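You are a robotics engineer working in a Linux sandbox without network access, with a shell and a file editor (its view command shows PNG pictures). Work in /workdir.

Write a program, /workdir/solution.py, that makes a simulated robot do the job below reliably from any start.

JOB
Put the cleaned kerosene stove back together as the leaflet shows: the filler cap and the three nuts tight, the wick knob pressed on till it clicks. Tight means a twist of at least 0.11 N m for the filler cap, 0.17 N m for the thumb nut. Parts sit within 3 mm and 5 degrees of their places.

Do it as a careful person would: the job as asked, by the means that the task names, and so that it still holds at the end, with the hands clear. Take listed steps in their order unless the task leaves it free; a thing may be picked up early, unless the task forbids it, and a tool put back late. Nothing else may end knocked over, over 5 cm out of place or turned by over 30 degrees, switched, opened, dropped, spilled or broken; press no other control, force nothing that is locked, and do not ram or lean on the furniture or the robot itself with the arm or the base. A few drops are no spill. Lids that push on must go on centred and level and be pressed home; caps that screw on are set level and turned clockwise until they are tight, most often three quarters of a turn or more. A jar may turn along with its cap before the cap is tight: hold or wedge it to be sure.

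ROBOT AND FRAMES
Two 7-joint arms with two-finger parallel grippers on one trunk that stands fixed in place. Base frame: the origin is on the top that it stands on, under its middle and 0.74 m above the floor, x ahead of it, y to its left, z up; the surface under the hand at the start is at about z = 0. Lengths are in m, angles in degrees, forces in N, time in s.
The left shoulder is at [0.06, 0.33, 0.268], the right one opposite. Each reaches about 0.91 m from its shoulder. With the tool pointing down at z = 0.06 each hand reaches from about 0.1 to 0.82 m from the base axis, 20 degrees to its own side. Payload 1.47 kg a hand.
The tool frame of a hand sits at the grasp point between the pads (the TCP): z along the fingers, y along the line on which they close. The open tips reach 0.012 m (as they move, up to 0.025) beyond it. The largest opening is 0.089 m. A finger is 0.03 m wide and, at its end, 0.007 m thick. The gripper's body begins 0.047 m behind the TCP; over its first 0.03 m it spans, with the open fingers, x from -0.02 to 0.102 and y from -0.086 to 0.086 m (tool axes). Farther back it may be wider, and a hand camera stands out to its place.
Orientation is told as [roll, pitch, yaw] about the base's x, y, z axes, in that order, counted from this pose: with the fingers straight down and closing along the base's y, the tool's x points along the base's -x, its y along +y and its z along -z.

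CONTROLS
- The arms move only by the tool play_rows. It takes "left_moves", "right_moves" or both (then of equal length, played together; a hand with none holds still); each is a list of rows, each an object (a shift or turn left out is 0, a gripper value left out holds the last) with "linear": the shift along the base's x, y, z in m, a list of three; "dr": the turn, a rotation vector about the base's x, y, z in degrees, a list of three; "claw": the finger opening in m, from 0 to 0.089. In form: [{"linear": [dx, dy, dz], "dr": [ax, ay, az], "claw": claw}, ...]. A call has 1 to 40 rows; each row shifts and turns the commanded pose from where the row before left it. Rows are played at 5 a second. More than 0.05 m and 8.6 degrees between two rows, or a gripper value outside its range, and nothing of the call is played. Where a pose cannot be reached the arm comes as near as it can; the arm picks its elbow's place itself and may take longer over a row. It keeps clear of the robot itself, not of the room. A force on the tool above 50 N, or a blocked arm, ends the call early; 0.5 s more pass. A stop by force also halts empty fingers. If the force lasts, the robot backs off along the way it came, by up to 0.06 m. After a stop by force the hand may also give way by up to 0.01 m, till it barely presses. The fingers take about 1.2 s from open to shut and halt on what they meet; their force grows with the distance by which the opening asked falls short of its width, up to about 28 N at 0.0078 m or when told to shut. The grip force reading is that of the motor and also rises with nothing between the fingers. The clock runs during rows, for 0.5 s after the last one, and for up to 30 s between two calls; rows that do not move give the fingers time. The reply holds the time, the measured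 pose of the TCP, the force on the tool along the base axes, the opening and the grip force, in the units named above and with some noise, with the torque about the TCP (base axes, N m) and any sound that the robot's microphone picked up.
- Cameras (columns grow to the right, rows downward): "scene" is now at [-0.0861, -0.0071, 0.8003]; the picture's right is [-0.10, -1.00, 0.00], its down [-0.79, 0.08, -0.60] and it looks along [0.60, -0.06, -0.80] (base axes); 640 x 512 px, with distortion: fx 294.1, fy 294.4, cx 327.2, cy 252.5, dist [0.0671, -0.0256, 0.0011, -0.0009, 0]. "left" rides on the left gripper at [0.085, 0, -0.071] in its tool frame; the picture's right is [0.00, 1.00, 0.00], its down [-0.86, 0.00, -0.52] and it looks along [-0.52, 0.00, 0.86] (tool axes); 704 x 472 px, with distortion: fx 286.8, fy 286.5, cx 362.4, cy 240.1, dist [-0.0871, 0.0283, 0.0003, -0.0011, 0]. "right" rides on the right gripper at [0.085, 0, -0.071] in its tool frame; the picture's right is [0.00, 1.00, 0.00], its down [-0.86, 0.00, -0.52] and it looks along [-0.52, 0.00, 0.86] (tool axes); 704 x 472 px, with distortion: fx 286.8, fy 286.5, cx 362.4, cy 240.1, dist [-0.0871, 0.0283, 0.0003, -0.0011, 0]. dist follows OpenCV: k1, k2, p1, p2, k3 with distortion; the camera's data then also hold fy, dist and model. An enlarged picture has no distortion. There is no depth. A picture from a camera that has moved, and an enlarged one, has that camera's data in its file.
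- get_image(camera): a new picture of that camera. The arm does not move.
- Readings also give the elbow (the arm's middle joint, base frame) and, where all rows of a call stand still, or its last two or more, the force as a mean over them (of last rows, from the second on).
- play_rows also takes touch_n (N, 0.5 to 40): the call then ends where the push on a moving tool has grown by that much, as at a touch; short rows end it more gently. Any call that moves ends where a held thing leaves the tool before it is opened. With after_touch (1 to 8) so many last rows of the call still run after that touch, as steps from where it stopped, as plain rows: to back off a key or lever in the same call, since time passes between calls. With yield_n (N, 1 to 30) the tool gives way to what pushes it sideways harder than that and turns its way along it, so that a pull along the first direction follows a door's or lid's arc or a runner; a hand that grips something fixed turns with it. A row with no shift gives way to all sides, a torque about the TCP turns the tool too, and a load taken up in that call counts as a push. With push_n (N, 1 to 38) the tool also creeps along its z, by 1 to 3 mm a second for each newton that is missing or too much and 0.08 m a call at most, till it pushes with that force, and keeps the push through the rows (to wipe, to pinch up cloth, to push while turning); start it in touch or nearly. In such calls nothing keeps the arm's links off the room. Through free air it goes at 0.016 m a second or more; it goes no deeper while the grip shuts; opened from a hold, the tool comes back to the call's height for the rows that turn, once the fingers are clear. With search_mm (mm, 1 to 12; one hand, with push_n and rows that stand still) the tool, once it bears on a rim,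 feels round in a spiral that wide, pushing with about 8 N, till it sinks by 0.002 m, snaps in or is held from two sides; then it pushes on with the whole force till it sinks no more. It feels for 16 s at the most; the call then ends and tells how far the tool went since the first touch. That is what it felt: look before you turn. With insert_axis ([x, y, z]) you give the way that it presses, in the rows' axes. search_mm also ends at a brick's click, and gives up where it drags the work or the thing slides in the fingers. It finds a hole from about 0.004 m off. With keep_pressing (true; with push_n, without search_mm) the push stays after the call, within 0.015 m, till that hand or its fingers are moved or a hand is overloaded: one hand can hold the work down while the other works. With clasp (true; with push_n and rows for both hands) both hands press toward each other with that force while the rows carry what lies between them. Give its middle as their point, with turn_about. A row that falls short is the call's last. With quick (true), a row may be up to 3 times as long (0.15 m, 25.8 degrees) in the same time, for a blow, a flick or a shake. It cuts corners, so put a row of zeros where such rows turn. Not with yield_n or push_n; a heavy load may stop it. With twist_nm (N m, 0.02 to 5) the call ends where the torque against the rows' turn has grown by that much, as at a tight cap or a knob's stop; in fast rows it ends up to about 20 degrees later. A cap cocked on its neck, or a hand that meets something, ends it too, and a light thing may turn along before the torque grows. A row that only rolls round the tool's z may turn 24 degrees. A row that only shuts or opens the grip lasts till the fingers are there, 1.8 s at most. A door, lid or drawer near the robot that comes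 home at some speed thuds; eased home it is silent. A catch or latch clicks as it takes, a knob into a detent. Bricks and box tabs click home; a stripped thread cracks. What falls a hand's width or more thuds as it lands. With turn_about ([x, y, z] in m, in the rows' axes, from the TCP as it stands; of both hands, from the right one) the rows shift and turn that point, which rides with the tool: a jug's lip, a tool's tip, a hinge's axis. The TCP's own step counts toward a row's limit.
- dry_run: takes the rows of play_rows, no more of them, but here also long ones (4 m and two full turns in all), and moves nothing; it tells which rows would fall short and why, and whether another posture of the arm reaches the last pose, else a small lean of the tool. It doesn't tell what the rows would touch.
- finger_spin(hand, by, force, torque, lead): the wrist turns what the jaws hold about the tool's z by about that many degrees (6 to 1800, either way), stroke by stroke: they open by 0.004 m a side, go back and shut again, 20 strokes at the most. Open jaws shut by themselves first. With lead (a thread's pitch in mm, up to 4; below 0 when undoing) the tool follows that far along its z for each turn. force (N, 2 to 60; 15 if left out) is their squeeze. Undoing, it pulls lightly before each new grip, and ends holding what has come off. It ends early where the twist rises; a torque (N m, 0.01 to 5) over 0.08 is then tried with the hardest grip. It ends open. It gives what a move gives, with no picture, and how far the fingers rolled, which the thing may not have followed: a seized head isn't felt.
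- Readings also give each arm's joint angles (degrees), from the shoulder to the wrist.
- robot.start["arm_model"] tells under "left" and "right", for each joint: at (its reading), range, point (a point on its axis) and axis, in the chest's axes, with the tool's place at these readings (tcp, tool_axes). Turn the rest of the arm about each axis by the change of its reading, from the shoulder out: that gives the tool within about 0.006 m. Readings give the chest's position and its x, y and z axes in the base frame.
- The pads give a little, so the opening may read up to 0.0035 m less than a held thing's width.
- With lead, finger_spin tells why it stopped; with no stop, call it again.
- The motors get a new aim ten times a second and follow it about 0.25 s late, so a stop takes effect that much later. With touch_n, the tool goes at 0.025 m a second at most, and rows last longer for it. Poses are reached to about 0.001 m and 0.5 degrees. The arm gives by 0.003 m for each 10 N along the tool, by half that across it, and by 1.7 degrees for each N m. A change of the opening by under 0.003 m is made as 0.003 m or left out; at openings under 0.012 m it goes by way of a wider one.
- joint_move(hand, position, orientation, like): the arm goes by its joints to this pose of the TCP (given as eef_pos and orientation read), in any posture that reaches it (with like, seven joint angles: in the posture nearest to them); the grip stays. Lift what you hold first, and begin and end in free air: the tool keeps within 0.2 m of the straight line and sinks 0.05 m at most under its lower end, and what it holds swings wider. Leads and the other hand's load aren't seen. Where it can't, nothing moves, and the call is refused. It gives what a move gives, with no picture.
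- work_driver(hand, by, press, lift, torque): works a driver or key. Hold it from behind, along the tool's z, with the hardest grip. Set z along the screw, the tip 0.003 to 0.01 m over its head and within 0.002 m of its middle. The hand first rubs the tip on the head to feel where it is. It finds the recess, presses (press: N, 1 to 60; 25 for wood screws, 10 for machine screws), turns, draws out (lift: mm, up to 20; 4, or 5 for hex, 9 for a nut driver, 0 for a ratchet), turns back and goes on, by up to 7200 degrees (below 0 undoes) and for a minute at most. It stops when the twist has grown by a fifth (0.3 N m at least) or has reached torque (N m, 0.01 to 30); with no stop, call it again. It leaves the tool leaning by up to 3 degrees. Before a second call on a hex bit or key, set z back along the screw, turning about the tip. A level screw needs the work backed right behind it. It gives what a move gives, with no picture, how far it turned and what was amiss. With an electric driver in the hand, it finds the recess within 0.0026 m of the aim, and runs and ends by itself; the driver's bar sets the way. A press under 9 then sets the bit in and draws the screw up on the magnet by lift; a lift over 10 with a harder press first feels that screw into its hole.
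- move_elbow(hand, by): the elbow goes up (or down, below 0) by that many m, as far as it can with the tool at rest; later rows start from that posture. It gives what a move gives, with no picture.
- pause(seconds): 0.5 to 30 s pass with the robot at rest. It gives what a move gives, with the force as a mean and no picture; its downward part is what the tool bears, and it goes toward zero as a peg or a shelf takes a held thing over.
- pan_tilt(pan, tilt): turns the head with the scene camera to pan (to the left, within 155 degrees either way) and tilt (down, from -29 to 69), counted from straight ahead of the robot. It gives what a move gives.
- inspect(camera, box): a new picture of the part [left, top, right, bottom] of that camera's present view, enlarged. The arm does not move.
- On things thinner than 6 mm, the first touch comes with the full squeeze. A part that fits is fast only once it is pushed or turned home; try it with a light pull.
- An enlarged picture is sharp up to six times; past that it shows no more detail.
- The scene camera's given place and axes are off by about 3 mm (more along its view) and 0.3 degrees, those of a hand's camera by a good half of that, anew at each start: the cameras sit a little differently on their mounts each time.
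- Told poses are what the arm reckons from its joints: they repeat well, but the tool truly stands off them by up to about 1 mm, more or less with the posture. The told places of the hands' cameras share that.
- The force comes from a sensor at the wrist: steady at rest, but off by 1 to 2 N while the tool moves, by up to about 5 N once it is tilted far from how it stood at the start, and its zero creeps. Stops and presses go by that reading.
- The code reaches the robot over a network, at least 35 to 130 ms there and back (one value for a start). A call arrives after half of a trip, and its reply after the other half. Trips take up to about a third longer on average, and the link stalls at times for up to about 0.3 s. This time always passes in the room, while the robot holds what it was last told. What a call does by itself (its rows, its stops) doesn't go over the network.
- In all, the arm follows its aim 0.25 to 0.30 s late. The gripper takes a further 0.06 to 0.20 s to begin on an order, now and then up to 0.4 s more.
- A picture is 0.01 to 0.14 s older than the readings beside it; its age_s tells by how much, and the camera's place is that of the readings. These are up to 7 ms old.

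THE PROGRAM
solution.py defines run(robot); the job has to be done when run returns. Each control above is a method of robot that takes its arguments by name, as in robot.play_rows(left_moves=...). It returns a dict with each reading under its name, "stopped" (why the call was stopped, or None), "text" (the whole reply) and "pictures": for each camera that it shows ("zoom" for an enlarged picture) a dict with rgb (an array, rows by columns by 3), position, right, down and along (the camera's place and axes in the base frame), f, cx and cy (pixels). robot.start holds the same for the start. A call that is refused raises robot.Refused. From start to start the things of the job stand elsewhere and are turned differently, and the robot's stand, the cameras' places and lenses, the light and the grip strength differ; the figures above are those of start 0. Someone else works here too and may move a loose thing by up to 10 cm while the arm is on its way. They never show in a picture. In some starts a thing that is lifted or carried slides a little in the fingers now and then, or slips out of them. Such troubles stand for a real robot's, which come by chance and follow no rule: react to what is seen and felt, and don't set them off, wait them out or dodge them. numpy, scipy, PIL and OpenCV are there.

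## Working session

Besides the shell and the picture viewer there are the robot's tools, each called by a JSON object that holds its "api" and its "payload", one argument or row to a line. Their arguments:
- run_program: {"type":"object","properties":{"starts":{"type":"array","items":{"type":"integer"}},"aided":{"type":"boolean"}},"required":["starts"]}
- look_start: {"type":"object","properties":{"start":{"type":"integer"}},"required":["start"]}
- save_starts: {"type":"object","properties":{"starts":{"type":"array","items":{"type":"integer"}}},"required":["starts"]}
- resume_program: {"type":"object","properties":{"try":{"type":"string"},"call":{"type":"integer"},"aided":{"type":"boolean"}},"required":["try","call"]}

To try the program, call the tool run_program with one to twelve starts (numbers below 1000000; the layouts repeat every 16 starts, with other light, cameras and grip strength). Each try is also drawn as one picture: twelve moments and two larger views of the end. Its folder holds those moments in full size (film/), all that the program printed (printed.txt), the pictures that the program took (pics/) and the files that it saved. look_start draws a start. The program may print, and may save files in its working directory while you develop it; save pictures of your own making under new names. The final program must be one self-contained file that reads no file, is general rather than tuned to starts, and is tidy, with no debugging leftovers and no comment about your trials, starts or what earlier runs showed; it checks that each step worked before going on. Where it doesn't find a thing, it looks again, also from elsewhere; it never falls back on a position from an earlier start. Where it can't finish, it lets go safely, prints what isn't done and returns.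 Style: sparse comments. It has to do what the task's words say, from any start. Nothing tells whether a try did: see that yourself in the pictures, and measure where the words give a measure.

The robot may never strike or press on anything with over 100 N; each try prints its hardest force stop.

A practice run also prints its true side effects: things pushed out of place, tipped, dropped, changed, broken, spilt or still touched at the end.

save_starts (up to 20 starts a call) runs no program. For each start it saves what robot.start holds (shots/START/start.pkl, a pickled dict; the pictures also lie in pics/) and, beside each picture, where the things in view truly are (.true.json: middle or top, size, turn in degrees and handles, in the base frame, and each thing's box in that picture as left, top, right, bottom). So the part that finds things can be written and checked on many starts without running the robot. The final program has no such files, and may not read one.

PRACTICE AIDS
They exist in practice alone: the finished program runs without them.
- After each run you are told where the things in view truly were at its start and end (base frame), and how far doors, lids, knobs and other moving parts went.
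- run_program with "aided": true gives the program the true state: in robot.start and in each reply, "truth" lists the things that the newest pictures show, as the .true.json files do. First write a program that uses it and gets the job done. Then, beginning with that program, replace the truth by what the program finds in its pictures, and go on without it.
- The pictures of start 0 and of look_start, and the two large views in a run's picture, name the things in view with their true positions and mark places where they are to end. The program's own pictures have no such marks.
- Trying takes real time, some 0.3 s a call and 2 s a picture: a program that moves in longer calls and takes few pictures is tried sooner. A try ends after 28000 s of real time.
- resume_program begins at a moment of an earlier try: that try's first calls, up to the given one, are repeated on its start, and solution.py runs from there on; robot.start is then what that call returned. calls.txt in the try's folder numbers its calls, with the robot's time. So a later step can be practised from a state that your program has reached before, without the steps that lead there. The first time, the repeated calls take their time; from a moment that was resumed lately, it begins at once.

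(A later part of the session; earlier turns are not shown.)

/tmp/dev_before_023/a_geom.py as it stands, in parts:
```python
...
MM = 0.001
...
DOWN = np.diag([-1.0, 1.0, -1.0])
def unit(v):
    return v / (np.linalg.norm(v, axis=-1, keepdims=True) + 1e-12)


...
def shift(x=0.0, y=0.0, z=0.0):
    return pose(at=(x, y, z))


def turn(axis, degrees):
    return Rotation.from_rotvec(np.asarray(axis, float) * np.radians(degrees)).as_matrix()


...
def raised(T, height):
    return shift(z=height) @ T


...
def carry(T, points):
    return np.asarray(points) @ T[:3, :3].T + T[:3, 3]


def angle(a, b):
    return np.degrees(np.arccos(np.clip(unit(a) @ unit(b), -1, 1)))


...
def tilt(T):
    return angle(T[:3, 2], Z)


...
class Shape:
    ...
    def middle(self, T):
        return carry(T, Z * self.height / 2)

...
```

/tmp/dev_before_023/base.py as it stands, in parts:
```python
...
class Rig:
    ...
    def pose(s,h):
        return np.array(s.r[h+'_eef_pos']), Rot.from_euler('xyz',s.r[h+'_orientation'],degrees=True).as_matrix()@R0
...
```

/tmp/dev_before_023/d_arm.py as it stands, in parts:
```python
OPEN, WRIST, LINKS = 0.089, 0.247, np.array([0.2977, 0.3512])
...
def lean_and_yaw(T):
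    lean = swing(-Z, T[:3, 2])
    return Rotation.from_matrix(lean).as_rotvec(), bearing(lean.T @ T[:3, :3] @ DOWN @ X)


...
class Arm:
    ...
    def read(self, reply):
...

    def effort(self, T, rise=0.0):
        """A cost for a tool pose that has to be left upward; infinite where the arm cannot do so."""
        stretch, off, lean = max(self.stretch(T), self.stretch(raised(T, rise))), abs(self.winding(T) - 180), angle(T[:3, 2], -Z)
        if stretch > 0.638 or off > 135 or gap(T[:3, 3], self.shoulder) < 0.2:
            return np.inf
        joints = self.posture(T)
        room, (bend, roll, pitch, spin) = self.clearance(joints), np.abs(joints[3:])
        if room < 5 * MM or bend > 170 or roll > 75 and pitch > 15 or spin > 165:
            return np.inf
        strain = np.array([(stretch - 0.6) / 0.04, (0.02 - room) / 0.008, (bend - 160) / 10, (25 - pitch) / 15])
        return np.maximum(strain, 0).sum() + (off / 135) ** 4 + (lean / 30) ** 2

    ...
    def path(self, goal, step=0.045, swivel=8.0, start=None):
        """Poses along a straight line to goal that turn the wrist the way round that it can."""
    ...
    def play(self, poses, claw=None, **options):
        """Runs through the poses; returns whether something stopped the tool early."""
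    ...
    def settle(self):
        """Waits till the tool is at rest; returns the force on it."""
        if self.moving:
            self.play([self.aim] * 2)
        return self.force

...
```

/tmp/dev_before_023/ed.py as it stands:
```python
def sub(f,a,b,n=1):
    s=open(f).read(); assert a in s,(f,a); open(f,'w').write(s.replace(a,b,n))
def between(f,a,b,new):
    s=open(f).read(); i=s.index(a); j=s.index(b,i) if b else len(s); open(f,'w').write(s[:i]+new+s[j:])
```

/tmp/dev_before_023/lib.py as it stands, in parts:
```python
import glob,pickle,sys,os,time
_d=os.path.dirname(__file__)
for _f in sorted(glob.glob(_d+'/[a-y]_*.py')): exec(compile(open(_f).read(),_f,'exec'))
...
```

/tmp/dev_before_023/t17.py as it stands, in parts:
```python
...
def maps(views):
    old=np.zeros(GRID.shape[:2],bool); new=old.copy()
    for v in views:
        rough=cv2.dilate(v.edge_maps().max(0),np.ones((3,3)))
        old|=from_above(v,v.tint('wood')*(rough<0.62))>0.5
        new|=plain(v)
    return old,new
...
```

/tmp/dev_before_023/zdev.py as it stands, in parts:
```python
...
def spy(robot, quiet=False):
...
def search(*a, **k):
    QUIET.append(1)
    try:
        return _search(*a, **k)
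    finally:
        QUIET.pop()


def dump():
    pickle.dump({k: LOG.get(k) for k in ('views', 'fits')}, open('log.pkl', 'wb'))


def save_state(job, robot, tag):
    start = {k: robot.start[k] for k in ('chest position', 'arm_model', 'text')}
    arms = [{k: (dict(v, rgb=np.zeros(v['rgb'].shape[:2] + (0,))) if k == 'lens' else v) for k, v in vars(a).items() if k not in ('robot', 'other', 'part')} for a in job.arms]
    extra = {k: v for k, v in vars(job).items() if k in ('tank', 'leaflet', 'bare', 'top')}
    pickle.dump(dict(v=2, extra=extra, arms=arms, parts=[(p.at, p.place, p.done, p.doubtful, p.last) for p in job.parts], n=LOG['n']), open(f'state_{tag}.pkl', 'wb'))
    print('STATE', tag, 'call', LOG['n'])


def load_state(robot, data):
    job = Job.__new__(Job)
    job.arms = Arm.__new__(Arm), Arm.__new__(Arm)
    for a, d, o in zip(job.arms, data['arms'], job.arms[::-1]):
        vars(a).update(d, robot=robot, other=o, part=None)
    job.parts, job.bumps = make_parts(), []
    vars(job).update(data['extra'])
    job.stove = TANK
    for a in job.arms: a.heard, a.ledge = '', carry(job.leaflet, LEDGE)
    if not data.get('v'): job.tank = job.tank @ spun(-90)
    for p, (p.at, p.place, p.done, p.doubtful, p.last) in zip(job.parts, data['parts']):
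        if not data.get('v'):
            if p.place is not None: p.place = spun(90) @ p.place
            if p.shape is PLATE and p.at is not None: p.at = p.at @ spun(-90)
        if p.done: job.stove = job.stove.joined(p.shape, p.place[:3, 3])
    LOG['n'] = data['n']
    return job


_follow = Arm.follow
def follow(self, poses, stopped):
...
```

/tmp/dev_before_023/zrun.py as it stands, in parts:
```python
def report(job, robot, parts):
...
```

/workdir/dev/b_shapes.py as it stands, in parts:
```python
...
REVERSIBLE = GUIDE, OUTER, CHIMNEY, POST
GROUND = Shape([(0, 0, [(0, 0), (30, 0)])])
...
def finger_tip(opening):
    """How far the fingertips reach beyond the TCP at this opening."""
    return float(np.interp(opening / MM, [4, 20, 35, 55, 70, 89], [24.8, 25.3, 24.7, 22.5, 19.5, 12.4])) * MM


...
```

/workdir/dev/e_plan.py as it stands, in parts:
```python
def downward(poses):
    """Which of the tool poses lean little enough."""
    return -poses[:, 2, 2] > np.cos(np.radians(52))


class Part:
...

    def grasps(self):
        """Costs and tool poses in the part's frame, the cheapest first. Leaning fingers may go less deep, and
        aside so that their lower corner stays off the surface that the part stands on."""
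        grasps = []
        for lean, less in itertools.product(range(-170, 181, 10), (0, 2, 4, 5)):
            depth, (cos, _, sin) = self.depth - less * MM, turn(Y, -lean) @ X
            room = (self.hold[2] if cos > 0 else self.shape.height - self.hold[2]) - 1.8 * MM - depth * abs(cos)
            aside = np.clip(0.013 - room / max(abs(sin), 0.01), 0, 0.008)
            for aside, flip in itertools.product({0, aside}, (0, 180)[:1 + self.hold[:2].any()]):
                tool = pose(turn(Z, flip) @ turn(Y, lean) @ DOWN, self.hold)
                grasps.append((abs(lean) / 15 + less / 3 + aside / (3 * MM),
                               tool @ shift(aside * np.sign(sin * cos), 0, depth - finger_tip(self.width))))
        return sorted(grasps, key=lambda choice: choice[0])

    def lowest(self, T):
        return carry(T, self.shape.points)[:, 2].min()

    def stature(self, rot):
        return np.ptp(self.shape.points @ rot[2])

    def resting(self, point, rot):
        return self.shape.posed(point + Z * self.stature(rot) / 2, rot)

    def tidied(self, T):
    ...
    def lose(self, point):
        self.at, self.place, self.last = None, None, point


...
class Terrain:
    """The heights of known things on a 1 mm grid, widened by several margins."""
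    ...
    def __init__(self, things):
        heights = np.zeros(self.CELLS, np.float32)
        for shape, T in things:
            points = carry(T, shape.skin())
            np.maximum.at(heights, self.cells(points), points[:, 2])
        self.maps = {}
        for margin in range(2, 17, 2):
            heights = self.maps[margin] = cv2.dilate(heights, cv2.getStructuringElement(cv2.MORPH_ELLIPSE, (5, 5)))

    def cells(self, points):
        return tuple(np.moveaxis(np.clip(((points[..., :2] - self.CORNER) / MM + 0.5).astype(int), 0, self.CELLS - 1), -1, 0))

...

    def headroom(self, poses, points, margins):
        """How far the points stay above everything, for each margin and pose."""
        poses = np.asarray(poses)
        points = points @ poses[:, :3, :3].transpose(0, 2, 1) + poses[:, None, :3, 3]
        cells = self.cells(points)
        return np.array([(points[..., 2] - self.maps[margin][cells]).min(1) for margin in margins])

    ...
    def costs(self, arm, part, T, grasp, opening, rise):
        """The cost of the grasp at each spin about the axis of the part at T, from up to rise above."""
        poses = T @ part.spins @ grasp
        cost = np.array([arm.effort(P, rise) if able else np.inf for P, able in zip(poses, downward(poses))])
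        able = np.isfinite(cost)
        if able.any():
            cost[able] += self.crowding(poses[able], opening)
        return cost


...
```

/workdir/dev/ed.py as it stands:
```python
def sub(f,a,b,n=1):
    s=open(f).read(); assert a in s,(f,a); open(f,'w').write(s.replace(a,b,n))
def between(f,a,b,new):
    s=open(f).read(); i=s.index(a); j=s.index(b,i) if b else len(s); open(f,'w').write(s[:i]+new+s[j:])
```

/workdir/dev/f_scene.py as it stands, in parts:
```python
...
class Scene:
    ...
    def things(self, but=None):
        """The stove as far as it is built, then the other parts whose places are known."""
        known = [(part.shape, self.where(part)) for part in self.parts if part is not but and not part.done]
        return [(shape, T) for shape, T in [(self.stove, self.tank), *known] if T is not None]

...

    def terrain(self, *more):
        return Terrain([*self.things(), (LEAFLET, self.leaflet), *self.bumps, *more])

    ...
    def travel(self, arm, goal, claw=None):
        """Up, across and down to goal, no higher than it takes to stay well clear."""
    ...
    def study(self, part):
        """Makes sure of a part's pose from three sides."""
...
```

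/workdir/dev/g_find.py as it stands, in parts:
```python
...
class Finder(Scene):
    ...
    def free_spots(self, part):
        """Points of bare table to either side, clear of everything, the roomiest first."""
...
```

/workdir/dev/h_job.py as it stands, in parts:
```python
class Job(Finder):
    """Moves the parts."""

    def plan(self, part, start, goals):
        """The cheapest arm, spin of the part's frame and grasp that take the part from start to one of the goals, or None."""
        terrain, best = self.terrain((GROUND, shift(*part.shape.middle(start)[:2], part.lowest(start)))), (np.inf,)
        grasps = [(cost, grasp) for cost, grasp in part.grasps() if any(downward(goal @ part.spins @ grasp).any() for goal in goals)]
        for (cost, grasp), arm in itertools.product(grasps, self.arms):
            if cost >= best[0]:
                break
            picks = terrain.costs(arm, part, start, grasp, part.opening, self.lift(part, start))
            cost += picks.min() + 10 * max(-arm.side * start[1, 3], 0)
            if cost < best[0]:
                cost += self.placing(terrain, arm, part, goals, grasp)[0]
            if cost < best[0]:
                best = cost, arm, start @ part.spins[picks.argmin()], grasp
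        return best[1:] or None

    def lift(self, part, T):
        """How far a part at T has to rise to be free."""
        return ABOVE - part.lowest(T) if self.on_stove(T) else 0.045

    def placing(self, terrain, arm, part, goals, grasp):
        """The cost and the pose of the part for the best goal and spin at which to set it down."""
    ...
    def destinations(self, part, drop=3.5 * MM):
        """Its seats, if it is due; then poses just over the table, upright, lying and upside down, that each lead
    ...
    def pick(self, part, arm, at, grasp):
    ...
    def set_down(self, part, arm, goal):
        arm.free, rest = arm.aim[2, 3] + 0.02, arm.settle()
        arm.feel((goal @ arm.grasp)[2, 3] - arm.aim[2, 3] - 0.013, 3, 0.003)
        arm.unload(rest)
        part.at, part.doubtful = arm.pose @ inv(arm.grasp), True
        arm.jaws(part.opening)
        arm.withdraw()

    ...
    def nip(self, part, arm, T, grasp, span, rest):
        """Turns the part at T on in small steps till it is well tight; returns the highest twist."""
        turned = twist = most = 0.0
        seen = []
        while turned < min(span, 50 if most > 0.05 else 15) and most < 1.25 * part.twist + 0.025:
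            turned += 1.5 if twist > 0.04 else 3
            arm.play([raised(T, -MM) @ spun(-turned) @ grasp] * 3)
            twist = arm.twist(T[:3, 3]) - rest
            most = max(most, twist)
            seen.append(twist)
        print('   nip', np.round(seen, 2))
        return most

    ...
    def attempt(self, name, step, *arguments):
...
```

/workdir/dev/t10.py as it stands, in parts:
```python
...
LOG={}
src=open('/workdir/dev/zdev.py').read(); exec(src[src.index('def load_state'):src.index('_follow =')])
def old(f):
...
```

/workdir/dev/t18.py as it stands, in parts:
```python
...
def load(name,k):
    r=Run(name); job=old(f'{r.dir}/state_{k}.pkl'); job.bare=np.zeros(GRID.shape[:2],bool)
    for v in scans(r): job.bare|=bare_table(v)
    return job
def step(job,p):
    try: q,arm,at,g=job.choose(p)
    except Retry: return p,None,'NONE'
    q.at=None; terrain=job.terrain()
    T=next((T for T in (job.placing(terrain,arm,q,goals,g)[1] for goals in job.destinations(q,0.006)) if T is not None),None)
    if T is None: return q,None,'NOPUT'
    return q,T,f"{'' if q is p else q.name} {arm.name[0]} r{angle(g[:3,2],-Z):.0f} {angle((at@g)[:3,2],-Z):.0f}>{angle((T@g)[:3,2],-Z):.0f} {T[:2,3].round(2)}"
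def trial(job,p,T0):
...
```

```bash
cd /workdir/dev; python3 - <<'EOF'
from ed import *
between('e_plan.py','    def grasps(self):','    def lowest(self, T):','''    def grasps(self):
        """Costs and tool poses in the part's frame, the cheapest first. Leaning fingers may go less deep, and
        aside, so that their corners stay off the table whether the part stands or lies."""
        grasps, corner, margin = [], 13 * MM, 1.8 * MM
        for lean in range(-170, 181, 10):
            cos, _, sin = turn(Y, -lean) @ X
            end = self.hold[2] if cos > 0 else self.shape.height - self.hold[2]
            depths = {self.depth - less * MM for less in (0, 2, 4, 5)}
            if abs(sin) > 0.6:
                depths.add(min(self.depth, (self.shape.radius - margin - corner * abs(cos)) / abs(sin)))
            for depth in depths:
                needed = corner - (end - margin - depth * abs(cos)) / max(abs(sin), 0.01)
                for aside, flip in itertools.product({0, np.clip(needed, 0, 8 * MM)}, (0, 180)[:1 + self.hold[:2].any()]):
                    tool = pose(turn(Z, flip) @ turn(Y, lean) @ DOWN, self.hold)
                    grasps.append((abs(lean) / 15 + (self.depth - depth + aside) / (3 * MM),
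                                   tool @ shift(aside * np.sign(sin * cos), 0, depth - finger_tip(self.width))))
        return sorted(grasps, key=lambda choice: choice[0])

    def ways_round(self, T):
        """The pose, and the one end for end if that is just as good."""
        return [T, T @ pose(turn(Y, 180), Z * self.shape.height)][:1 + (self.shape in REVERSIBLE and tilt(T) > 30)]

''')
between('h_job.py','    def plan(self, part, start, goals):','    def lift(self, part, T):','''    def plan(self, part, start, goals):
        """The cheapest arm, pose of the part's frame and grasp that take the part from start to one of the goals, or None."""
        ground = GROUND, shift(*part.shape.middle(start)[:2], part.lowest(start))
        terrain, best = self.terrain(ground, (part.shape, start), but=part), (np.inf,)
        grasps = [(cost, grasp) for cost, grasp in part.grasps() if any(downward(goal @ part.spins @ grasp).any() for goal in goals)]
        for (cost, grasp), arm, T in itertools.product(grasps, self.arms, part.ways_round(start)):
            if cost >= best[0]:
                break
            picks = terrain.costs(arm, part, T, grasp, part.opening, self.lift(part, T))
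            cost += picks.min() + 10 * max(-arm.side * T[1, 3], 0)
            if cost < best[0]:
                cost += self.placing(terrain, arm, part, goals, grasp)[0]
            if cost < best[0]:
                best = cost, arm, T @ part.spins[picks.argmin()], grasp
        return best[1:] or None

''')
sub('f_scene.py','''    def terrain(self, *more):
        return Terrain([*self.things(), ''','''    def terrain(self, *more, but=None):
        return Terrain([*self.things(but), ''')
EOF
(timeout 570 python3 t18.py 3 2,4,7 90 020_start74 020_start65 020_start69 > /tmp/o1 2>&1 &  timeout 570 python3 t18.py 4 3,5,8,9 90 020_start66 020_start70 020_start72 > /tmp/o2 2>&1; wait); cat /tmp/o1 /tmp/o2
```

```text
ok   ring t90 h156 [ 0.6  -0.4   0.03]  r r100 10>10 [ 0.63 -0.53] | r r40 50>40 [ 0.34 -0.55] | r r0 0>0 [0.53 0.02] 31s
ok   tube t90 h-96 [ 0.55 -0.34  0.02] chimney r r0 0>0 [ 0.33 -0.56] | r r40 50>40 [0.53 0.02] 26s
ok   post t90 h-174 [ 0.51 -0.29  0.01]  r r50 40>50 [ 0.5  -0.06] 1s
ok   ring t90 h-94 [ 0.54 -0.21  0.03]  r r120 31>31 [0.35 0.34] | l r40 51>40 [0.33 0.44] | l r0 0>0 [0.55 0.04] 35s
ok   tube t90 h-127 [ 0.7  -0.3   0.02]  r r50 40>50 [0.55 0.04] 1s
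ok   post t90 h1 [ 0.55 -0.33  0.01]  r r90 0>0 [ 0.72 -0.53] | r r50 40>50 [0.46 0.03] 28s
ok   ring t90 h113 [ 0.69 -0.35  0.03] spacer post r r0 0>0 [ 0.55 -0.57] |spacer post r r40 40>40 [0.58 0.33] | r r50 40>50 [ 0.42 -0.57] | r r0 0>0 [ 0.53 -0.08] 58s
BAD  tube t90 h170 [ 0.69 -0.24  0.02] spacer post r r0 0>0 [ 0.55 -0.57] |spacer post r r40 40>40 [0.58 0.33] |NONE 60s
ok   post t90 h-105 [ 0.64 -0.36  0.01]  r r40 50>40 [ 0.46 -0.14] 0s
ok  guide t90 h-46 [ 0.62 -0.35  0.03]  r r50 41>50 [ 0.65 -0.54] | r r0 0>0 [0.54 0.07] 6s
ok   tube t90 h172 [ 0.6  -0.14  0.03]  l r50 40>50 [0.33 0.54] | l r0 0>0 [0.54 0.07] 6s
ok   post t90 h-6 [ 0.48 -0.16  0.01]  l r50 40>50 [0.59 0.14] 0s
ok   post t90 h-26 [ 0.47 -0.09  0.01]  r r40 50>40 [0.59 0.14] 1s
ok  guide t90 h-22 [ 0.54 -0.21  0.03]  r r80 10>14 [0.35 0.33] | l r50 40>50 [ 0.33 -0.36] | r r0 0>0 [0.61 0.01] 48s
ok   tube t90 h-25 [ 0.55 -0.32  0.03]  l r40 50>40 [0.61 0.01] 0s
ok   post t90 h171 [ 0.61 -0.21  0.01]  l r50 40>50 [0.62 0.1 ] 1s
ok   post t90 h-83 [ 0.47 -0.14  0.01]  r r50 40>50 [0.62 0.1 ] 1s
ok  guide t90 h-167 [ 0.45 -0.12  0.03]  r r50 40>50 [ 0.58 -0.47] | r r0 0>0 [0.49 0.07] 4s
ok   tube t90 h135 [ 0.67 -0.36  0.03]  r r80 10>10 [ 0.49 -0.47] | r r40 50>40 [0.49 0.07] 26s
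ok   post t90 h155 [ 0.56 -0.13  0.01]  r r100 10>10 [ 0.7  -0.51] | r r50 40>50 [0.54 0.  ] 28s
ok   post t90 h-35 [ 0.51 -0.08  0.01]  r r90 0>0 [ 0.5  -0.45] | r r40 50>40 [0.52 0.15] 28s
```

```bash
cd /workdir/dev; python3 - <<'EOF'
from ed import *
sub('d_arm.py','''    def effort(self, T, rise=0.0):''','''    def forearm(self, T, joints):
        """Points along the forearm's axis, from the wrist on."""
        axis, along = T[:3, 2], turn(Z, -self.side * joints[0]) @ turn(Y, joints[1] + joints[3]) @ Z
        return T[:3, 3] - WRIST * axis - 0.076 * unit(along - (along @ axis) * axis) - np.outer(np.arange(5) * 0.05, along)

    def effort(self, T, rise, terrain):''')
sub('d_arm.py','''or spin > 165:
''','''or spin > 165 or terrain.grazes(self.forearm(T, joints)):
''')
sub('e_plan.py','arm.effort(P, rise)','arm.effort(P, rise, self)')
sub('e_plan.py','''(5, 5)))

''','''(5, 5)))
        self.maps[46] = cv2.dilate(heights, np.ones((61, 61)))

''')
sub('e_plan.py','''    def headroom(self''','''    def grazes(self, points):
        """Whether a link of the arm round these points would touch something."""
        return (points[:, 2] - self.maps[46][self.cells(points)] < 0.055).any()

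    def headroom(self''')
EOF
cat > t19.py <<'EOF'
import sys
D=sys.argv[1]
exec(open(D+'/lib.py').read().replace("__file__","D+'/lib.py'"))
LOG={}
src=open('/workdir/dev/zdev.py').read(); exec(src[src.index('def load_state'):src.index('_follow =')])
for d in sorted(glob.glob('/workdir/runs/020_*')):
    for k in range(14):
        f=f'{d}/state_{k}.pkl'
        if not os.path.exists(f): continue
        job=load_state(None,pickle.load(open(f,'rb'))); p=job.parts[k]
        if p.at is None: continue
        goals=next(job.destinations(p)); r=job.plan(p,p.at,goals); s='none'
        if r:
            arm,at,g=r; p.at=None; c,T=job.placing(job.terrain(),arm,p,goals,g)
            tip=carry(g,Z*finger_tip(p.width))-p.hold
            s=f"{arm.name[0]} rel{angle(g[:3,2],-Z):.0f} tip{(tip*1e3).round().astype(int)} pick{angle((at@g)[:3,2],-Z):.0f} y{lean_and_yaw(at@g)[1]:.0f} put y{lean_and_yaw(T@g)[1]:.0f}"
        print(d[-2:],k,s,flush=True)
EOF
(timeout 570 python3 t19.py /workdir/dev > /tmp/o1 2>&1 &  timeout 570 python3 t19.py /tmp/dev_before_023 > /tmp/o2 2>&1; wait); wc -l /tmp/o1 /tmp/o2; diff /tmp/o2 /tmp/o1 | grep '^[<>]'; grep -v ' rel0 ' /tmp/o1
```

```text
  166 /tmp/o1
  166 /tmp/o2
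  332 total
64 4 none
64 12 l rel20 tip[-1  0 -3] pick22 y-177 put y-149
65 1 l rel10 tip[ 1  0 -5] pick12 y-74 put y-82
65 9 r rel10 tip[ -3   0 -16] pick10 y-176 put y-143
65 12 l rel40 tip[0 0 0] pick12 y143 put y-152
65 13 none
66 9 r rel20 tip[ -5   0 -15] pick20 y-114 put y-140
66 13 none
69 0 l rel10 tip[-1  0 -6] pick10 y-174 put y126
69 13 r rel20 tip[ 1  0 -3] pick4 y-82 put y137
70 0 l rel10 tip[-1  0 -6] pick10 y-170 put y160
70 8 r rel10 tip[ -3   0 -16] pick10 y-67 put y-160
70 9 r rel20 tip[ -5   0 -15] pick20 y-118 put y-140
70 13 l rel20 tip[-1  0 -3] pick20 y-136 put y-179
71 9 r rel10 tip[ -3   0 -16] pick10 y65 put y-137
71 11 l rel40 tip[0 0 0] pick7 y175 put y-157
72 2 r rel10 tip[-1  0 -8] pick10 y-130 put y-149
72 9 r rel10 tip[ -3   0 -16] pick10 y119 put y-129
72 13 l rel20 tip[-1  0 -1] pick31 y-95 put y-139
74 9 r rel10 tip[ -3   0 -16] pick10 y-119 put y-143
74 11 l rel10 tip[ 1  0 -3] pick10 y-125 put y-153
74 12 l rel30 tip[-1  0 -1] pick14 y179 put y-163
74 13 none
76 0 l rel50 tip[-3  0 -3] pick35 y-93 put y135
76 1 none
76 8 r rel10 tip[ -3   0 -16] pick10 y118 put y-165
76 9 r rel10 tip[ -3   0 -16] pick10 y-62 put y-145
76 13 r rel40 tip[0 0 0] pick13 y-78 put y105
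77 12 l rel20 tip[ 1  0 -1] pick4 y-84 put y-167
77 13 l rel10 tip[-1  0 -3] pick30 y-90 put y162
78 2 none
78 9 r rel10 tip[ -3   0 -16] pick10 y-124 put y-154
78 12 l rel10 tip[-1  0 -3] pick10 y-177 put y-174
78 13 none
79 1 r rel10 tip[ 1  0 -5] pick11 y-93 put y-176
79 4 r rel40 tip[ 8  0 -9] pick46 y-86 put y-96
79 13 l rel10 tip[-1  0 -3] pick6 y97 put y175
```

```bash
cd /workdir/dev; cat > t20.py <<'EOF'
exec(open('/workdir/dev/t18.py').read().split("if __name__=='__main__':\n    rng")[0])
for a in sys.argv[1:]:
    n,k=a.split('_'); job=load('020_start'+n,int(k)); p=job.parts[int(k)]; print(a,end=' '); trial(job,p,p.at)
EOF
(timeout 570 python3 t20.py 64_4 65_13 66_13 74_13 > /tmp/o1 2>&1 &  timeout 570 python3 t20.py 76_1 78_2 78_13 79_4 > /tmp/o2 2>&1; wait); cat /tmp/o1 /tmp/o2; cat zexp.py; cat build.sh sm.sh
```

```text
64_4 ok   tube t84 h-25 [ 0.63 -0.45  0.02]  r r90 6>0 [ 0.57 -0.53] | r r40 50>40 [0.45 0.01] 25s
65_13 ok  b nut t97 h-5 [ 0.51 -0.14  0.04]  r r80 27>10 [ 0.46 -0.55] | r r40 50>40 [ 0.6  -0.03] 38s
66_13 ok  b nut t134 h43 [0.7  0.35 0.02]  l r130 9>40 [0.42 0.55] | l r40 50>40 [0.46 0.07] 36s
74_13 ok  b nut t118 h71 [0.68 0.23 0.  ]  l r120 2>30 [0.61 0.5 ] | l r40 50>40 [0.62 0.03] 42s
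76_1 ok  r cap t18 h-86 [0.69 0.11 0.  ]  l r10 9>10 [0.35 0.24] | r r10 10>10 [ 0.7  -0.05] 56s
78_2 ok   ring t167 h87 [ 0.57 -0.54  0.05]  r r160 7>20 [0.33 0.24] | l r130 50>40 [0.35 0.22] | r r50 41>50 [0.33 0.24] | l r0 0>0 [ 0.57 -0.07] 82s
78_13 ok  b nut t147 h29 [0.68 0.21 0.01]  l r140 7>50 [0.36 0.52] | l r40 50>40 [ 0.58 -0.15] 45s
79_4 ok   tube t86 h-86 [ 0.49 -0.5   0.02]  r r40 46>40 [ 0.5  -0.06] 1s


def run(robot):
    tank = [t for t in robot.start['truth'] if 'tank' in t['name']][0]['centre']
    robot = spy(robot)
    job = Job(robot)
    if abs(tank[0] - 0.528) < 0.003 and abs(tank[1] - 0.046) < 0.003:
        arm = job.arms[1]
        def P(at, rpy): return pose(Rotation.from_euler('xyz', rpy, degrees=True).as_matrix() @ DOWN, np.array(at) * MM)
        try:
            job.arms[0].go(P([419, 481, 330], [0, -35, -76]))
            for at, rpy in (([369.4, -288.4, 330], [0, 0, 107]), ([369.4, -288.4, 200], [0, 0, 107]), ([340, -192, 200], [0, 0, -73]), ([337, -256, 200], [0, 49.8, -140]), ([337, -256, 160], [0, 49.8, -140]), ([338, -256, 237], [0, 49.8, -140]), ([497, -80, 260], [0, -40, 165])):
                arm.go(P(at, rpy)); print(arm.joints, arm.posture(arm.pose))
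        except Retry as e:
            print(e, arm.joints, arm.posture(arm.pose), LOG['last']['time_s'])
        else:
            arm.untangle(); print('forced', arm.joints, arm.posture(arm.pose))
        arm.go(P([497, -80, 260], [0, -40, 165])); print(arm.joints, arm.posture(arm.pose))
        return
    job.attempt('survey', job.survey)
    job.parts[0].tries = 1
    job.attempt('knob', job.install, job.parts[0])
    job.attempt('cap', job.install, job.parts[1])
    print('END', '\n' * 900)
#!/bin/bash
# build.sh [extra files...]: concatenates the sources into solution.py
cd /workdir/dev; cat [a-y]_*.py "$@" > ../solution.py; python3 -m py_compile ../solution.py && wc -l ../solution.py
#!/bin/bash
for d in /workdir/runs/$1*; do echo -n "${d##*start}: "; grep -E "^==|^[a-z ]*: |short [-0-9]|^END" $d/printed.txt | sed 's/   short /s/; s/\(s-\?[0-9]*\.[0-9]\)[0-9]*/\1/; s/^== \([0-9]*\) .*/|\1/; s/^[a-z ]*: //' | cut -c1-40 | tr '\n' ' '; echo; done
```

```bash
cd /workdir; for d in runs/022_start{69,70} runs/020_start{64,65,66,72,77}; do echo $d; grep -E "   nip|tightened" $d/printed.txt | cut -c1-110 | head -6; done; grep -B8 -A6 "nip" runs/022_start70/printed.txt | cut -c1-170 | head -40
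```

```text
runs/022_start69
   nip [ 0.01 -0.   -0.   -0.    0.  ]
   nip [0.28]
   tightened 8 120 733 True
runs/022_start70
   nip [0.01 0.02 0.03 0.01 0.03]
   nip [0.02 0.03 0.04 0.03 0.04]
   nip [0.4]
   tightened 11 100 780 True
runs/020_start64
   nip [0.02 0.03 0.03 0.01 0.03]
   nip [0.   0.02 0.01 0.02 0.02]
   nip [0.04 0.03 0.03 0.03 0.04]
   nip [0.03 0.03 0.02 0.03 0.03]
   nip [0.16 0.15 0.12 0.09 0.13 0.11 0.16 0.12 0.39]
   tightened 12 150 725 True
runs/020_start65
   nip [0.38]
   tightened 5 150 753 True
   nip [0.03 0.03 0.01 0.03 0.03]
   nip [0.07 0.02 0.1  0.13 0.15 0.18 0.26]
   tightened 13 200 2233 True
   nip [0.01 0.02 0.02 0.02 0.02]
runs/020_start66
   nip [0.01 0.02 0.03 0.02 0.02]
   nip [ 0.02  0.01 -0.01  0.02  0.  ]
   nip [0.37]
   tightened 8 150 782 True
   nip [ 0.12  0.1   0.06  0.01 -0.    0.16  0.14  0.3 ]
   tightened 11 220 2230 True
runs/020_start72
   nip [0.11 0.12 0.13 0.1  0.1  0.16 0.17]
   tightened 5 140 712 True
   nip [ 0.13  0.1   0.09  0.08  0.04 -0.    0.13  0.18  0.17  0.22  0.36]
   tightened 10 220 2220 True
   tightened 13 230 3220 False
   nip [ 0.06  0.07  0.05  0.06 -0.02  0.11  0.16  0.27]
runs/020_start77
   nip [0.08 0.1  0.11 0.08 0.12 0.15 0.15 0.13 0.1  0.1  0.11 0.16 0.19]
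   tightened 5 140 721 True
   nip [-0.03  0.11  0.13  0.16  0.25]
   tightened 10 210 2110 True
   nip [0.01 0.1  0.07 0.11 0.1  0.1  0.14 0.15 0.19 0.14 0.21 0.18 0.15 0.19 0.31]
   tightened 9 230 2095 True
  #167 l n2  [594.1, -68.5, 92.5] [0.1, -0.2, 110.1] F [0.0, -0.2, 0.3] T [0.02, -0.02, 0.02] w 0.0388 0.1   
  #168 l n3  [593.9, -68.5, 92.3] [0.1, -0.2, 110.1] F [0.1, 0.0, 0.2] T [0.0, 0.01, 0.02] w 0.0388 0.2   
  #169 l n1  [593.9, -68.5, 92.4] [0.1, -0.2, 110.2] F [0.2, -0.2, 0.3] T [0.01, 0.02, 0.04] w 0.0308 27.6   
  #170 l n3  [593.9, -68.4, 92.4] [0.2, 0.1, 107.4] F [0.1, -0.2, 2.4] T [-0.06, 0.14, 0.03] w 0.0308 27.4   
  #171 l n3  [593.8, -68.4, 92.3] [0.1, 0.2, 104.5] F [0.9, -0.3, 2.6] T [0.01, 0.27, 0.04] w 0.0308 27.4   
  #172 l n3  [593.9, -68.4, 92.2] [0.1, 0.1, 101.5] F [0.2, 0.3, 2.9] T [0.05, 0.03, 0.05] w 0.0308 27.3   
  #173 l n3  [593.9, -68.5, 92.2] [0.0, 0.1, 98.3] F [0.7, -0.4, 0.9] T [0.02, 0.0, 0.03] w 0.0308 28.1   
  #174 l n3  [593.9, -68.5, 92.1] [0.0, 0.1, 95.5] F [0.2, -0.1, 0.3] T [-0.02, -0.01, 0.05] w 0.0308 27.3   
   nip [0.01 0.02 0.03 0.01 0.03]
  #175 l n1  [593.9, -68.5, 92.0] [0.0, 0.1, 95.5] F [0.1, 0.1, 0.1] T [-0.02, 0.02, 0.03] w 0.0388 0.0   
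  #176 l n2  [593.9, -68.6, 92.8] [0.0, 0.1, 110.1] F [0.3, 0.4, 0.2] T [-0.06, 0.02, 0.01] w 0.0388 0.0   
  #177 l n3  [594.1, -68.9, 92.6] [0.0, 0.1, 110.0] F [0.1, 0.0, 0.0] T [-0.01, 0.0, 0.02] w 0.0388 0.0   
  #178 l n1  [594.0, -69.0, 92.7] [0.1, 0.1, 110.5] F [0.0, -0.3, 0.1] T [0.02, 0.03, 0.02] w 0.0308 28.2   
  #179 l n15 {'twist_nm': 0.14} [593.6, -68.8, 91.6] [0.1, 0.4, 10.2] F [-3.1, 0.3, 3.0] T [0.22, 0.03, 0.02] w 0.0308 27.8   
      off [-0.5 -0.2  1.9] [0.  0.4 0. ]
--
  #195 l n2  [594.0, -68.7, 92.4] [-0.1, 0.0, 110.3] F [0.1, -0.1, 0.1] T [0.02, 0.0, 0.01] w 0.0388 0.1   
  #197 l n3  [594.0, -68.7, 92.4] [-0.1, 0.0, 110.3] F [0.1, 0.0, 0.0] T [0.0, 0.0, 0.01] w 0.0388 0.1   
  #198 l n1  [593.8, -68.8, 92.5] [-0.1, 0.0, 110.3] F [-0.5, -0.2, 0.4] T [0.02, 0.03, 0.02] w 0.0308 28.0   
  #199 l n3  [593.8, -68.8, 92.4] [-0.1, 0.0, 107.4] F [-0.7, 0.1, 2.3] T [0.01, 0.05, 0.03] w 0.0308 28.9   
  #200 l n3  [593.8, -68.8, 92.4] [-0.1, 0.0, 104.5] F [-0.5, 0.3, 2.9] T [0.0, 0.05, 0.04] w 0.0308 27.9   
  #201 l n3  [593.8, -68.8, 92.4] [-0.1, 0.0, 101.4] F [-0.4, 0.6, 2.8] T [-0.01, 0.01, 0.05] w 0.0308 27.8   
  #202 l n3  [593.8, -68.8, 92.4] [-0.1, 0.0, 98.3] F [-0.4, 0.3, 3.0] T [0.01, 0.03, 0.04] w 0.0308 27.8   
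  #203 l n3  [593.8, -68.8, 92.3] [-0.1, 0.0, 95.2] F [-0.7, -0.1, 2.9] T [0.01, 0.01, 0.05] w 0.0308 27.3   
   nip [0.02 0.03 0.04 0.03 0.04]
  #204 l n1  [593.9, -68.6, 91.3] [-0.1, 0.0, 95.2] F [0.3, 0.0, 0.0] T [0.01, 0.04, 0.01] w 0.0392 0.1   
  #205 l n2  [593.5, -68.5, 93.0] [0.0, 0.1, 110.4] F [0.1, 0.0, 0.1] T [0.01, 0.01, 0.02] w 0.0392 0.1   
  #206 l n3  [593.8, -68.6, 92.5] [0.0, 0.1, 110.3] F [0.2, 0.0, 0.0] T [0.01, 0.01, 0.02] w 0.0392 0.0   
  #207 l n1  [593.8, -68.6, 92.6] [0.0, 0.1, 110.2] F [-0.1, 0.0, 0.3] T [0.01, 0.01, -0.01] w 0.0308 28.2   
  #208 l n15 {'twist_nm': 0.14} [593.9, -68.7, 91.7] [0.1, 0.1, 10.6] F [0.2, 0.0, 2.4] T [0.25, 0.08, 0.0] w 0.0308 27.7   
      off [-0.1 -0.   2. ] [0.1 0.1 0.4]
--
  #229 l n2  [593.5, -68.8, 91.3] [-0.2, 0.0, 10.7] F [0.0, 0.6, 2.6] T [0.01, 0.01, 0.2] w 0.0308 28.3   
      off [-0.5 -0.1  1.6] [-0.2 -0.   0.5]
  #230 l n1  [593.6, -68.7, 90.1] [-0.2, 0.0, 10.7] F [0.1, -0.1, 0.1] T [0.02, 0.01, 0.03] w 0.0392 0.0   
  #231 l n8  [593.5, -69.0, 93.0] [0.1, 0.0, 110.9] F [0.3, -0.1, 0.1] T [0.02, 0.04, 0.02] w 0.0392 0.0   
  #232 l n3  [593.6, -69.0, 93.3] [0.0, 0.0, 110.6] F [0.3, 0.0, 0.0] T [0.0, 0.03, 0.03] w 0.0392 0.1   
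  #233 l n1  [593.9, -68.9, 93.4] [0.0, 0.0, 110.7] F [1.4, 0.2, 0.1] T [-0.01, 0.03, 0.03] w 0.0308 28.1   
  #234 l n3  [594.1, -69.4, 93.4] [0.1, 0.1, 107.9] F [-1.2, 0.9, 3.5] T [0.01, 0.05, 0.43] w 0.0304 28.0   
      off [ 0.1 -0.7  2. ] [-0.1  0.1  0.7]
```

```bash
cd /workdir/dev; python3 - <<'EOF'
from ed import *
sub('h_job.py','turned += 1.5 if twist > 0.04 else 3','turned += 1.5 if twist > 0.04 or turned < 6 else 3')
EOF
cat > zexp.py <<'EOF'


def overturn(job, part, lean):
    job.study(part)
    spots = job.free_spots(part)
    goals = [raised(part.resting(spot, turn(Z, yaw) @ turn(Y, lean)), 7 * MM) for spot in spots for yaw in ((180, 130, 230) if lean == 90 else (0,))]
    plan = job.plan(part, part.at, goals)
    print('OVERTURN', part.name, lean, plan is not None)
    if not plan: return
    arm = plan[0]
    job.pick(part, *plan)
    T = job.placing(job.terrain(), arm, part, [raised(g, 2 * MM) for g in goals], arm.grasp)[1]
    job.travel(arm, raised(T, 0.045) @ arm.grasp)
    job.set_down(part, arm, T)


def run(robot):
    robot = spy(robot)
    job = Job(robot)
    try:
        job.attempt('survey', job.survey)
        save_state(job, robot, 0)
        for k, part in enumerate(job.parts):
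            leans = {0: (90, 180), 1: (90, 180), 2: (90,), 5: (90,), 8: (90,), 11: (90, 180)}.get(k, ())
            print('==', k, part.name, 't', LOG.get('last', {}).get('time_s'))
            try:
                for lean in leans:
                    overturn(job, part, lean)
                if leans:
                    report(job, robot, [part])
                    part.lose(part.at[:3, 3])
            except Exception as e:
                print('overturn failed:', repr(e))
            job.attempt(part.name, job.install, part)
            report(job, robot, [part])
            save_state(job, robot, k + 1)
        job.attempt('end', job.let_go)
    except Exception:
        print(traceback.format_exc())
    dump()
    print('END', [p.name for p in job.parts if not p.done], '\n' * 900)
EOF
./build.sh zdev.py zexp.py
```

```text
1772 ../solution.py
```

{"api": "run_program", "payload": {
  "starts": [82,85],
  "aided": true
}}

```text
start 82: the program ran to its end; ended at 350 s after 153 calls; force stops 0; side effects: none; picture: runs/023_start82/film.png
truly, at the start (base frame, m): kerosene stove tank middle [0.543, 0.068, 0.094], turned 90.0 degrees; wick ring middle [0.676, -0.408, 0.027], turned -121.0 degrees; wick guide middle [0.515, -0.256, 0.027], turned -64.0 degrees; inner flame tube middle [0.413, -0.235, 0.043], turned 60.0 degrees; outer flame tube middle [0.413, -0.127, 0.039], turned -85.0 degrees; stove chimney middle [0.44, -0.391, 0.06], turned 164.0 degrees; stove top plate middle [0.493, 0.329, 0.035], turned 8.0 degrees; spacer post middle [0.657, -0.317, 0.064], turned 93.0 degrees; spacer post middle [0.654, -0.247, 0.064], turned 93.0 degrees; spacer post middle [0.651, -0.178, 0.064], turned 93.0 degrees; filler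 cap middle [0.664, 0.227, 0.016], turned 88.0 degrees; wick knob middle [0.673, 0.453, 0.017], turned 88.0 degrees; thumb nut middle [0.654, 0.331, 0.015], turned -144.0 degrees; thumb nut middle [0.7, 0.354, 0.01], turned 93.0 degrees; thumb nut middle [0.673, 0.396, 0.015], turned 88.0 degrees; stove leaflet middle [0.241, 0.152, 0.133], turned 90.0 degrees
truly, at the end (base frame, m): kerosene stove tank middle [0.543, 0.068, 0.094], turned 90.0 degrees; wick ring middle [0.676, -0.408, 0.027], turned -121.0 degrees; wick guide middle [0.515, -0.256, 0.027], turned -64.0 degrees; inner flame tube middle [0.413, -0.235, 0.043], turned 60.0 degrees; outer flame tube middle [0.413, -0.127, 0.039], turned -85.0 degrees; stove chimney middle [0.44, -0.391, 0.06], turned 164.0 degrees; stove top plate middle [0.493, 0.329, 0.035], turned 8.0 degrees; spacer post middle [0.657, -0.317, 0.064], turned 93.0 degrees; spacer post middle [0.654, -0.247, 0.064], turned 93.0 degrees; spacer post middle [0.651, -0.178, 0.064], turned 93.0 degrees; filler cap middle [0.664, 0.227, 0.016], turned 88.0 degrees; wick knob middle [0.501, 0.141, 0.073], turned 22.0 degrees; thumb nut middle [0.654, 0.331, 0.015], turned -144.0 degrees; thumb nut middle [0.7, 0.354, 0.01], turned 93.0 degrees; thumb nut middle [0.673, 0.396, 0.015], turned 88.0 degrees; stove leaflet middle [0.241, 0.152, 0.133], turned 90.0 degrees
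 T [0.0, 0.09, 0.0] w 0.0 22.1   
      off [1.  0.2 3.6] [-0.  0.  0.]
  #144 l n3  [502.7, 141.0, 107.7] [0.2, 0.0, 119.9] F [-3.8, 3.0, 12.5] T [0.01, 0.16, 0.0] w 0.0 22.6   
      off [ 1.7 -0.2  5.5] [ 0.1 -0.   0. ]
  #145 l n3  [502.6, 141.1, 107.7] [0.1, 0.2, 119.8] F [-3.7, 2.0, 15.5] T [0.02, 0.15, 0.0] w 0.0 21.6   
      off [ 2.7 -0.9  7.5] [-0.  -0.2 -0.1]
  #146 l n3  [502.4, 141.2, 107.6] [-0.1, 0.5, 119.8] F [-1.6, 0.9, 17.7] T [-0.02, 0.13, 0.0] w 0.0 22.0   
      off [ 3.7 -1.3  9.4] [-0.2 -0.5 -0.1]
  #147 l n3  [502.5, 141.2, 107.5] [-0.1, 0.5, 119.8] F [-3.3, 1.6, 21.8] T [0.0, 0.2, -0.01] w 0.0 21.7   
      off [ 4.3 -1.4 11.3] [-0.2 -0.5 -0.1]
  #148 l n3  [502.0, 141.1, 106.8] [-0.2, 0.4, 119.8] F [-2.5, 1.5, 22.2] T [0.08, 0.17, -0.01] w 0.0 21.9  heard: snap 
      off [ 4.8 -1.9 12.6] [-0.  -0.6 -0.1]
  #149 l n8  [502.4, 141.0, 107.4] [0.4, 0.1, 119.9] F [0.2, 0.2, 0.4] T [-0.03, 0.02, 0.0] w 0.0 20.4   
  #150 l n2 {'touch_n': 18} [502.2, 141.4, 113.3] [0.4, 0.1, 119.9] F [0.3, 0.4, -0.1] T [-0.05, 0.04, 0.0] w 0.0 20.3   
  #151 l n5  [501.9, 140.7, 233.9] [0.4, 0.1, 119.9] F [0.1, 0.1, -0.2] T [-0.02, 0.01, 0.0] w 0.0 20.7   
   sits [ 0.011 -0.22   1.418] 0.4 0.72 0.58
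Traceback (most recent call last):
  File "solution.py", line 1766, in run
    report(job, robot, [part])
    ^^^^^^
NameError: name 'report' is not defined. Did you mean: 'repr'?

END ['filler cap', 'wick ring', 'wick guide', 'inner flame tube', 'outer flame tube', 'chimney', 'spacer post', 'spacer post', 'spacer post', 'top plate', 'thumb nut', 'thumb nut', 'thumb nut']

start 85: the program ran to its end; ended at 342 s after 150 calls; force stops 0; side effects: none; picture: runs/023_start85/film.png
truly, at the start (base frame, m): kerosene stove tank middle [0.531, -0.084, 0.094], turned 6.0 degrees; wick ring middle [0.477, -0.485, 0.031], turned 1.0 degrees; wick guide middle [0.636, -0.5, 0.024], turned -23.0 degrees; inner flame tube middle [0.539, -0.261, 0.043], turned -23.0 degrees; outer flame tube middle [0.355, -0.299, 0.042], turned 153.0 degrees; stove chimney middle [0.349, -0.452, 0.059], turned 61.0 degrees; stove top plate middle [0.417, 0.323, 0.03], turned 88.0 degrees; spacer post middle [0.608, -0.415, 0.064], turned 90.0 degrees; spacer post middle [0.607, -0.345, 0.064], turned 90.0 degrees; spacer post middle [0.607, -0.275, 0.064], turned 90.0 degrees; filler cap middle [0.509, 0.125, 0.016], turned -106.0 degrees; wick knob middle [0.64, 0.354, 0.017], turned 57.0 degrees; thumb nut middle [0.406, 0.179, 0.015], turned 123.0 degrees; thumb nut middle [0.6, 0.236, 0.015], turned 66.0 degrees; thumb nut middle [0.562, 0.105, 0.009], turned -112.0 degrees; second stove board middle [0.499, 0.248, 0.009], turned 90.0 degrees
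truly, at the end (base frame, m): kerosene stove tank middle [0.531, -0.084, 0.094], turned 6.0 degrees; wick ring middle [0.477, -0.485, 0.031], turned 1.0 degrees; wick guide middle [0.636, -0.5, 0.024], turned -23.0 degrees; inner flame tube middle [0.539, -0.261, 0.043], turned -23.0 degrees; outer flame tube middle [0.355, -0.299, 0.042], turned 153.0 degrees; stove chimney middle [0.349, -0.452, 0.059], turned 61.0 degrees; stove top plate middle [0.417, 0.323, 0.03], turned 88.0 degrees; spacer post middle [0.608, -0.415, 0.064], turned 90.0 degrees; spacer post middle [0.607, -0.345, 0.064], turned 90.0 degrees; spacer post middle [0.607, -0.275, 0.064], turned 90.0 degrees; filler cap middle [0.509, 0.125, 0.016], turned -106.0 degrees; wick knob middle [0.599, -0.035, 0.073], turned 10.0 degrees; thumb nut middle [0.406, 0.179, 0.015], turned 123.0 degrees; thumb nut middle [0.6, 0.236, 0.015], turned 66.0 degrees; thumb nut middle [0.562, 0.105, 0.009], turned -112.0 degrees; first stove board middle [0.492, -0.36, 0.019], turned 90.0 degrees
156.2] F [-1.6, 1.7, 16.9] T [0.05, 0.3, -0.02] w 0.0 22.1   
      off [ 2.8 -2.1 13.8] [-0.3 -0.5 -0.1]
  #141 l n3  [604.2, -37.3, 109.7] [0.1, 10.7, 156.2] F [-1.2, 2.0, 18.9] T [0.06, 0.31, -0.03] w 0.0 21.5   
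      off [ 3.4 -2.4 15.8] [-0.4 -0.7 -0.1]
  #142 l n3  [603.7, -37.1, 109.5] [0.2, 10.8, 156.2] F [-1.1, 1.3, 20.2] T [0.08, 0.31, -0.01] w 0.0 22.0   
      off [ 3.4 -2.6 17.6] [-0.5 -0.7 -0.1]
  #143 l n3  [603.2, -36.8, 109.0] [0.2, 10.7, 156.2] F [-3.0, 2.7, 23.0] T [0.12, 0.38, -0.01] w 0.0 22.6   
      off [ 3.3 -2.6 19.1] [-0.5 -0.6 -0.1]
  #144 l n3  [603.5, -36.9, 108.6] [0.2, 10.9, 156.2] F [-2.5, 2.5, 23.8] T [0.1, 0.35, 0.0] w 0.0 21.9  heard: snap 
  #145 l n12  [604.1, -37.3, 108.7] [0.0, 10.2, 156.2] F [-2.1, 2.3, 23.5] T [0.05, 0.35, -0.02] w 0.0 22.4   
  #146 l n2 {'touch_n': 18} [604.1, -37.2, 108.8] [0.0, 10.3, 156.2] F [1.8, -0.8, 16.3] T [0.0, 0.17, -0.01] w 0.0 22.2   
      off [-0.3  0.2 -6.1] [-0.1 -0.3 -0.1]
  #147 l n5  [599.3, -34.0, 214.8] [-0.3, 9.2, 156.1] F [0.4, 0.2, 0.2] T [-0.04, 0.06, -0.01] w 0.0 20.5   
  #148 l n3  [604.7, -37.6, 235.2] [0.1, 9.9, 156.7] F [0.4, 0.4, 0.3] T [-0.07, 0.05, -0.02] w 0.0 20.6   
   sits [0.39  0.07  1.014] 1.6 0.47 0.67
Traceback (most recent call last):
  File "solution.py", line 1766, in run
    report(job, robot, [part])
    ^^^^^^
NameError: name 'report' is not defined. Did you mean: 'repr'?

END ['filler cap', 'wick ring', 'wick guide', 'inner flame tube', 'outer flame tube', 'chimney', 'spacer post', 'spacer post', 'spacer post', 'top plate', 'thumb nut', 'thumb nut', 'thumb nut']
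```

```bash
cd /workdir/dev; grep -v '^  #\|^      off\|   cand\|elbow' ../runs/023_start82/printed.txt | cut -c1-150 | head -30;  grep -v '^  #\|^      off\|   cand\|elbow' ../runs/023_start85/printed.txt | cut -c1-150 | head -30; python3 - <<'EOF'
from ed import *
between('h_job.py','        way = [arm.aim]\n        while','        part.clicked = bool','''        moves = []
        while len(moves) < 24 and not re.search("snap|click", arm.heard):
            load = arm.settle() - rest
            if load[2] > 38:
                break
            moves.append(np.r_[np.clip(load[:2] * 0.3, -1.5, 1.5), -2] * MM)
            if arm.step(moves[-1]):
                moves = []
                break
        arm.play([pose(at=-back) @ arm.aim for back in np.cumsum(moves[::-1], axis=0)])
''')
EOF
sed -n '/^def report/,/^    print(.REPORT/p' zrun.py >> zdev.py; grep -c 'def report' zdev.py
```

```text
   find_tank [0.541 0.068 0.   ] -90.41062011076353 0.8031914975748048
calib left [ 1.35   0.393 -0.135  4.398  1.389  0.261] 0.801440142693385 [0.543 0.069 0.   ] -90.14859125988924
calib right [-2.603  1.127  0.785 -0.417  1.149  1.132] 0.7931839110961258 [0.542 0.07  0.   ] -90.35049202155163
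STATE 0 call 61
== 0 wick knob t None
   study [0.673 0.453 0.016] 0 -> [0.673 0.453 0.017] 0.0 0.6
OVERTURN wick knob 90 True
   study [0.58  0.551 0.014] 90 -> [0.577 0.547 0.014] 85.1 0.66
OVERTURN wick knob 180 False
overturn failed: NameError("name 'report' is not defined")
   entered 5.556311764518429 [0.026 0.069 6.439]
   load [0.1 0.2 0.2] height 6.443688235481567
   load [ 0.  -0.4  0.3] height 1.9436882354815639
   short 1.9436882354815639
   sits [ 0.011 -0.22   1.418] 0.4 0.72 0.58
Traceback (most recent call last):
  File "solution.py", line 1766, in run
    report(job, robot, [part])
    ^^^^^^
NameError: name 'report' is not defined. Did you mean: 'repr'?

END ['filler cap', 'wick ring', 'wick guide', 'inner flame tube', 'outer flame tube', 'chimney', 'spacer post', 'spacer post', 'spacer post', 'top pla








   find_tank [ 0.532 -0.084 -0.   ] -173.71593885033258 0.7313576919898683
calib left [-0.52   2.029  1.68   3.41   0.495  0.455] 0.785610466339238 [ 0.531 -0.084 -0.   ] -173.60440645981387
calib right [-0.232 -0.635 -1.553 -1.92  -0.218 -0.054] 0.6888941065833658 [ 0.533 -0.085 -0.   ] -173.76655173515218
STATE 0 call 60
== 0 wick knob t None
   study [0.64  0.355 0.017] 0 -> [0.639 0.354 0.018] 3.8 0.67
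OVERTURN wick knob 90 True
   study [0.56  0.457 0.014] 90 -> [0.558 0.454 0.014] 84.5 0.6
OVERTURN wick knob 180 False
overturn failed: NameError("name 'report' is not defined")
   entered 1.5821612700311072 [ 0.502  0.148 10.397]
   entered 10.282161270031107 [ 0.234 -0.197  1.799]
   load [0.  0.  0.7] height 1.7178387299688902
   short 1.7178387299688902
   sits [0.39  0.07  1.014] 1.6 0.47 0.67
Traceback (most recent call last):
  File "solution.py", line 1766, in run
    report(job, robot, [part])
    ^^^^^^
NameError: name 'report' is not defined. Did you mean: 'repr'?

END ['filler cap', 'wick ring', 'wick guide', 'inner flame tube', 'outer flame tube', 'chimney', 'spacer post', 'spacer post', 'spacer post', 'top pla








1
```

```bash
cd /workdir/dev; sed -i 's/(90, 180), 1: (90, 180)/(90, 155), 1: (90, 155)/; s/11: (90, 180)/11: (90, 155)/; s/if lean == 90 else (0,)/if lean == 90 else (0, 90, 180, 270)/' zexp.py; ./build.sh zdev.py zexp.py
```

```text
1783 ../solution.py
```

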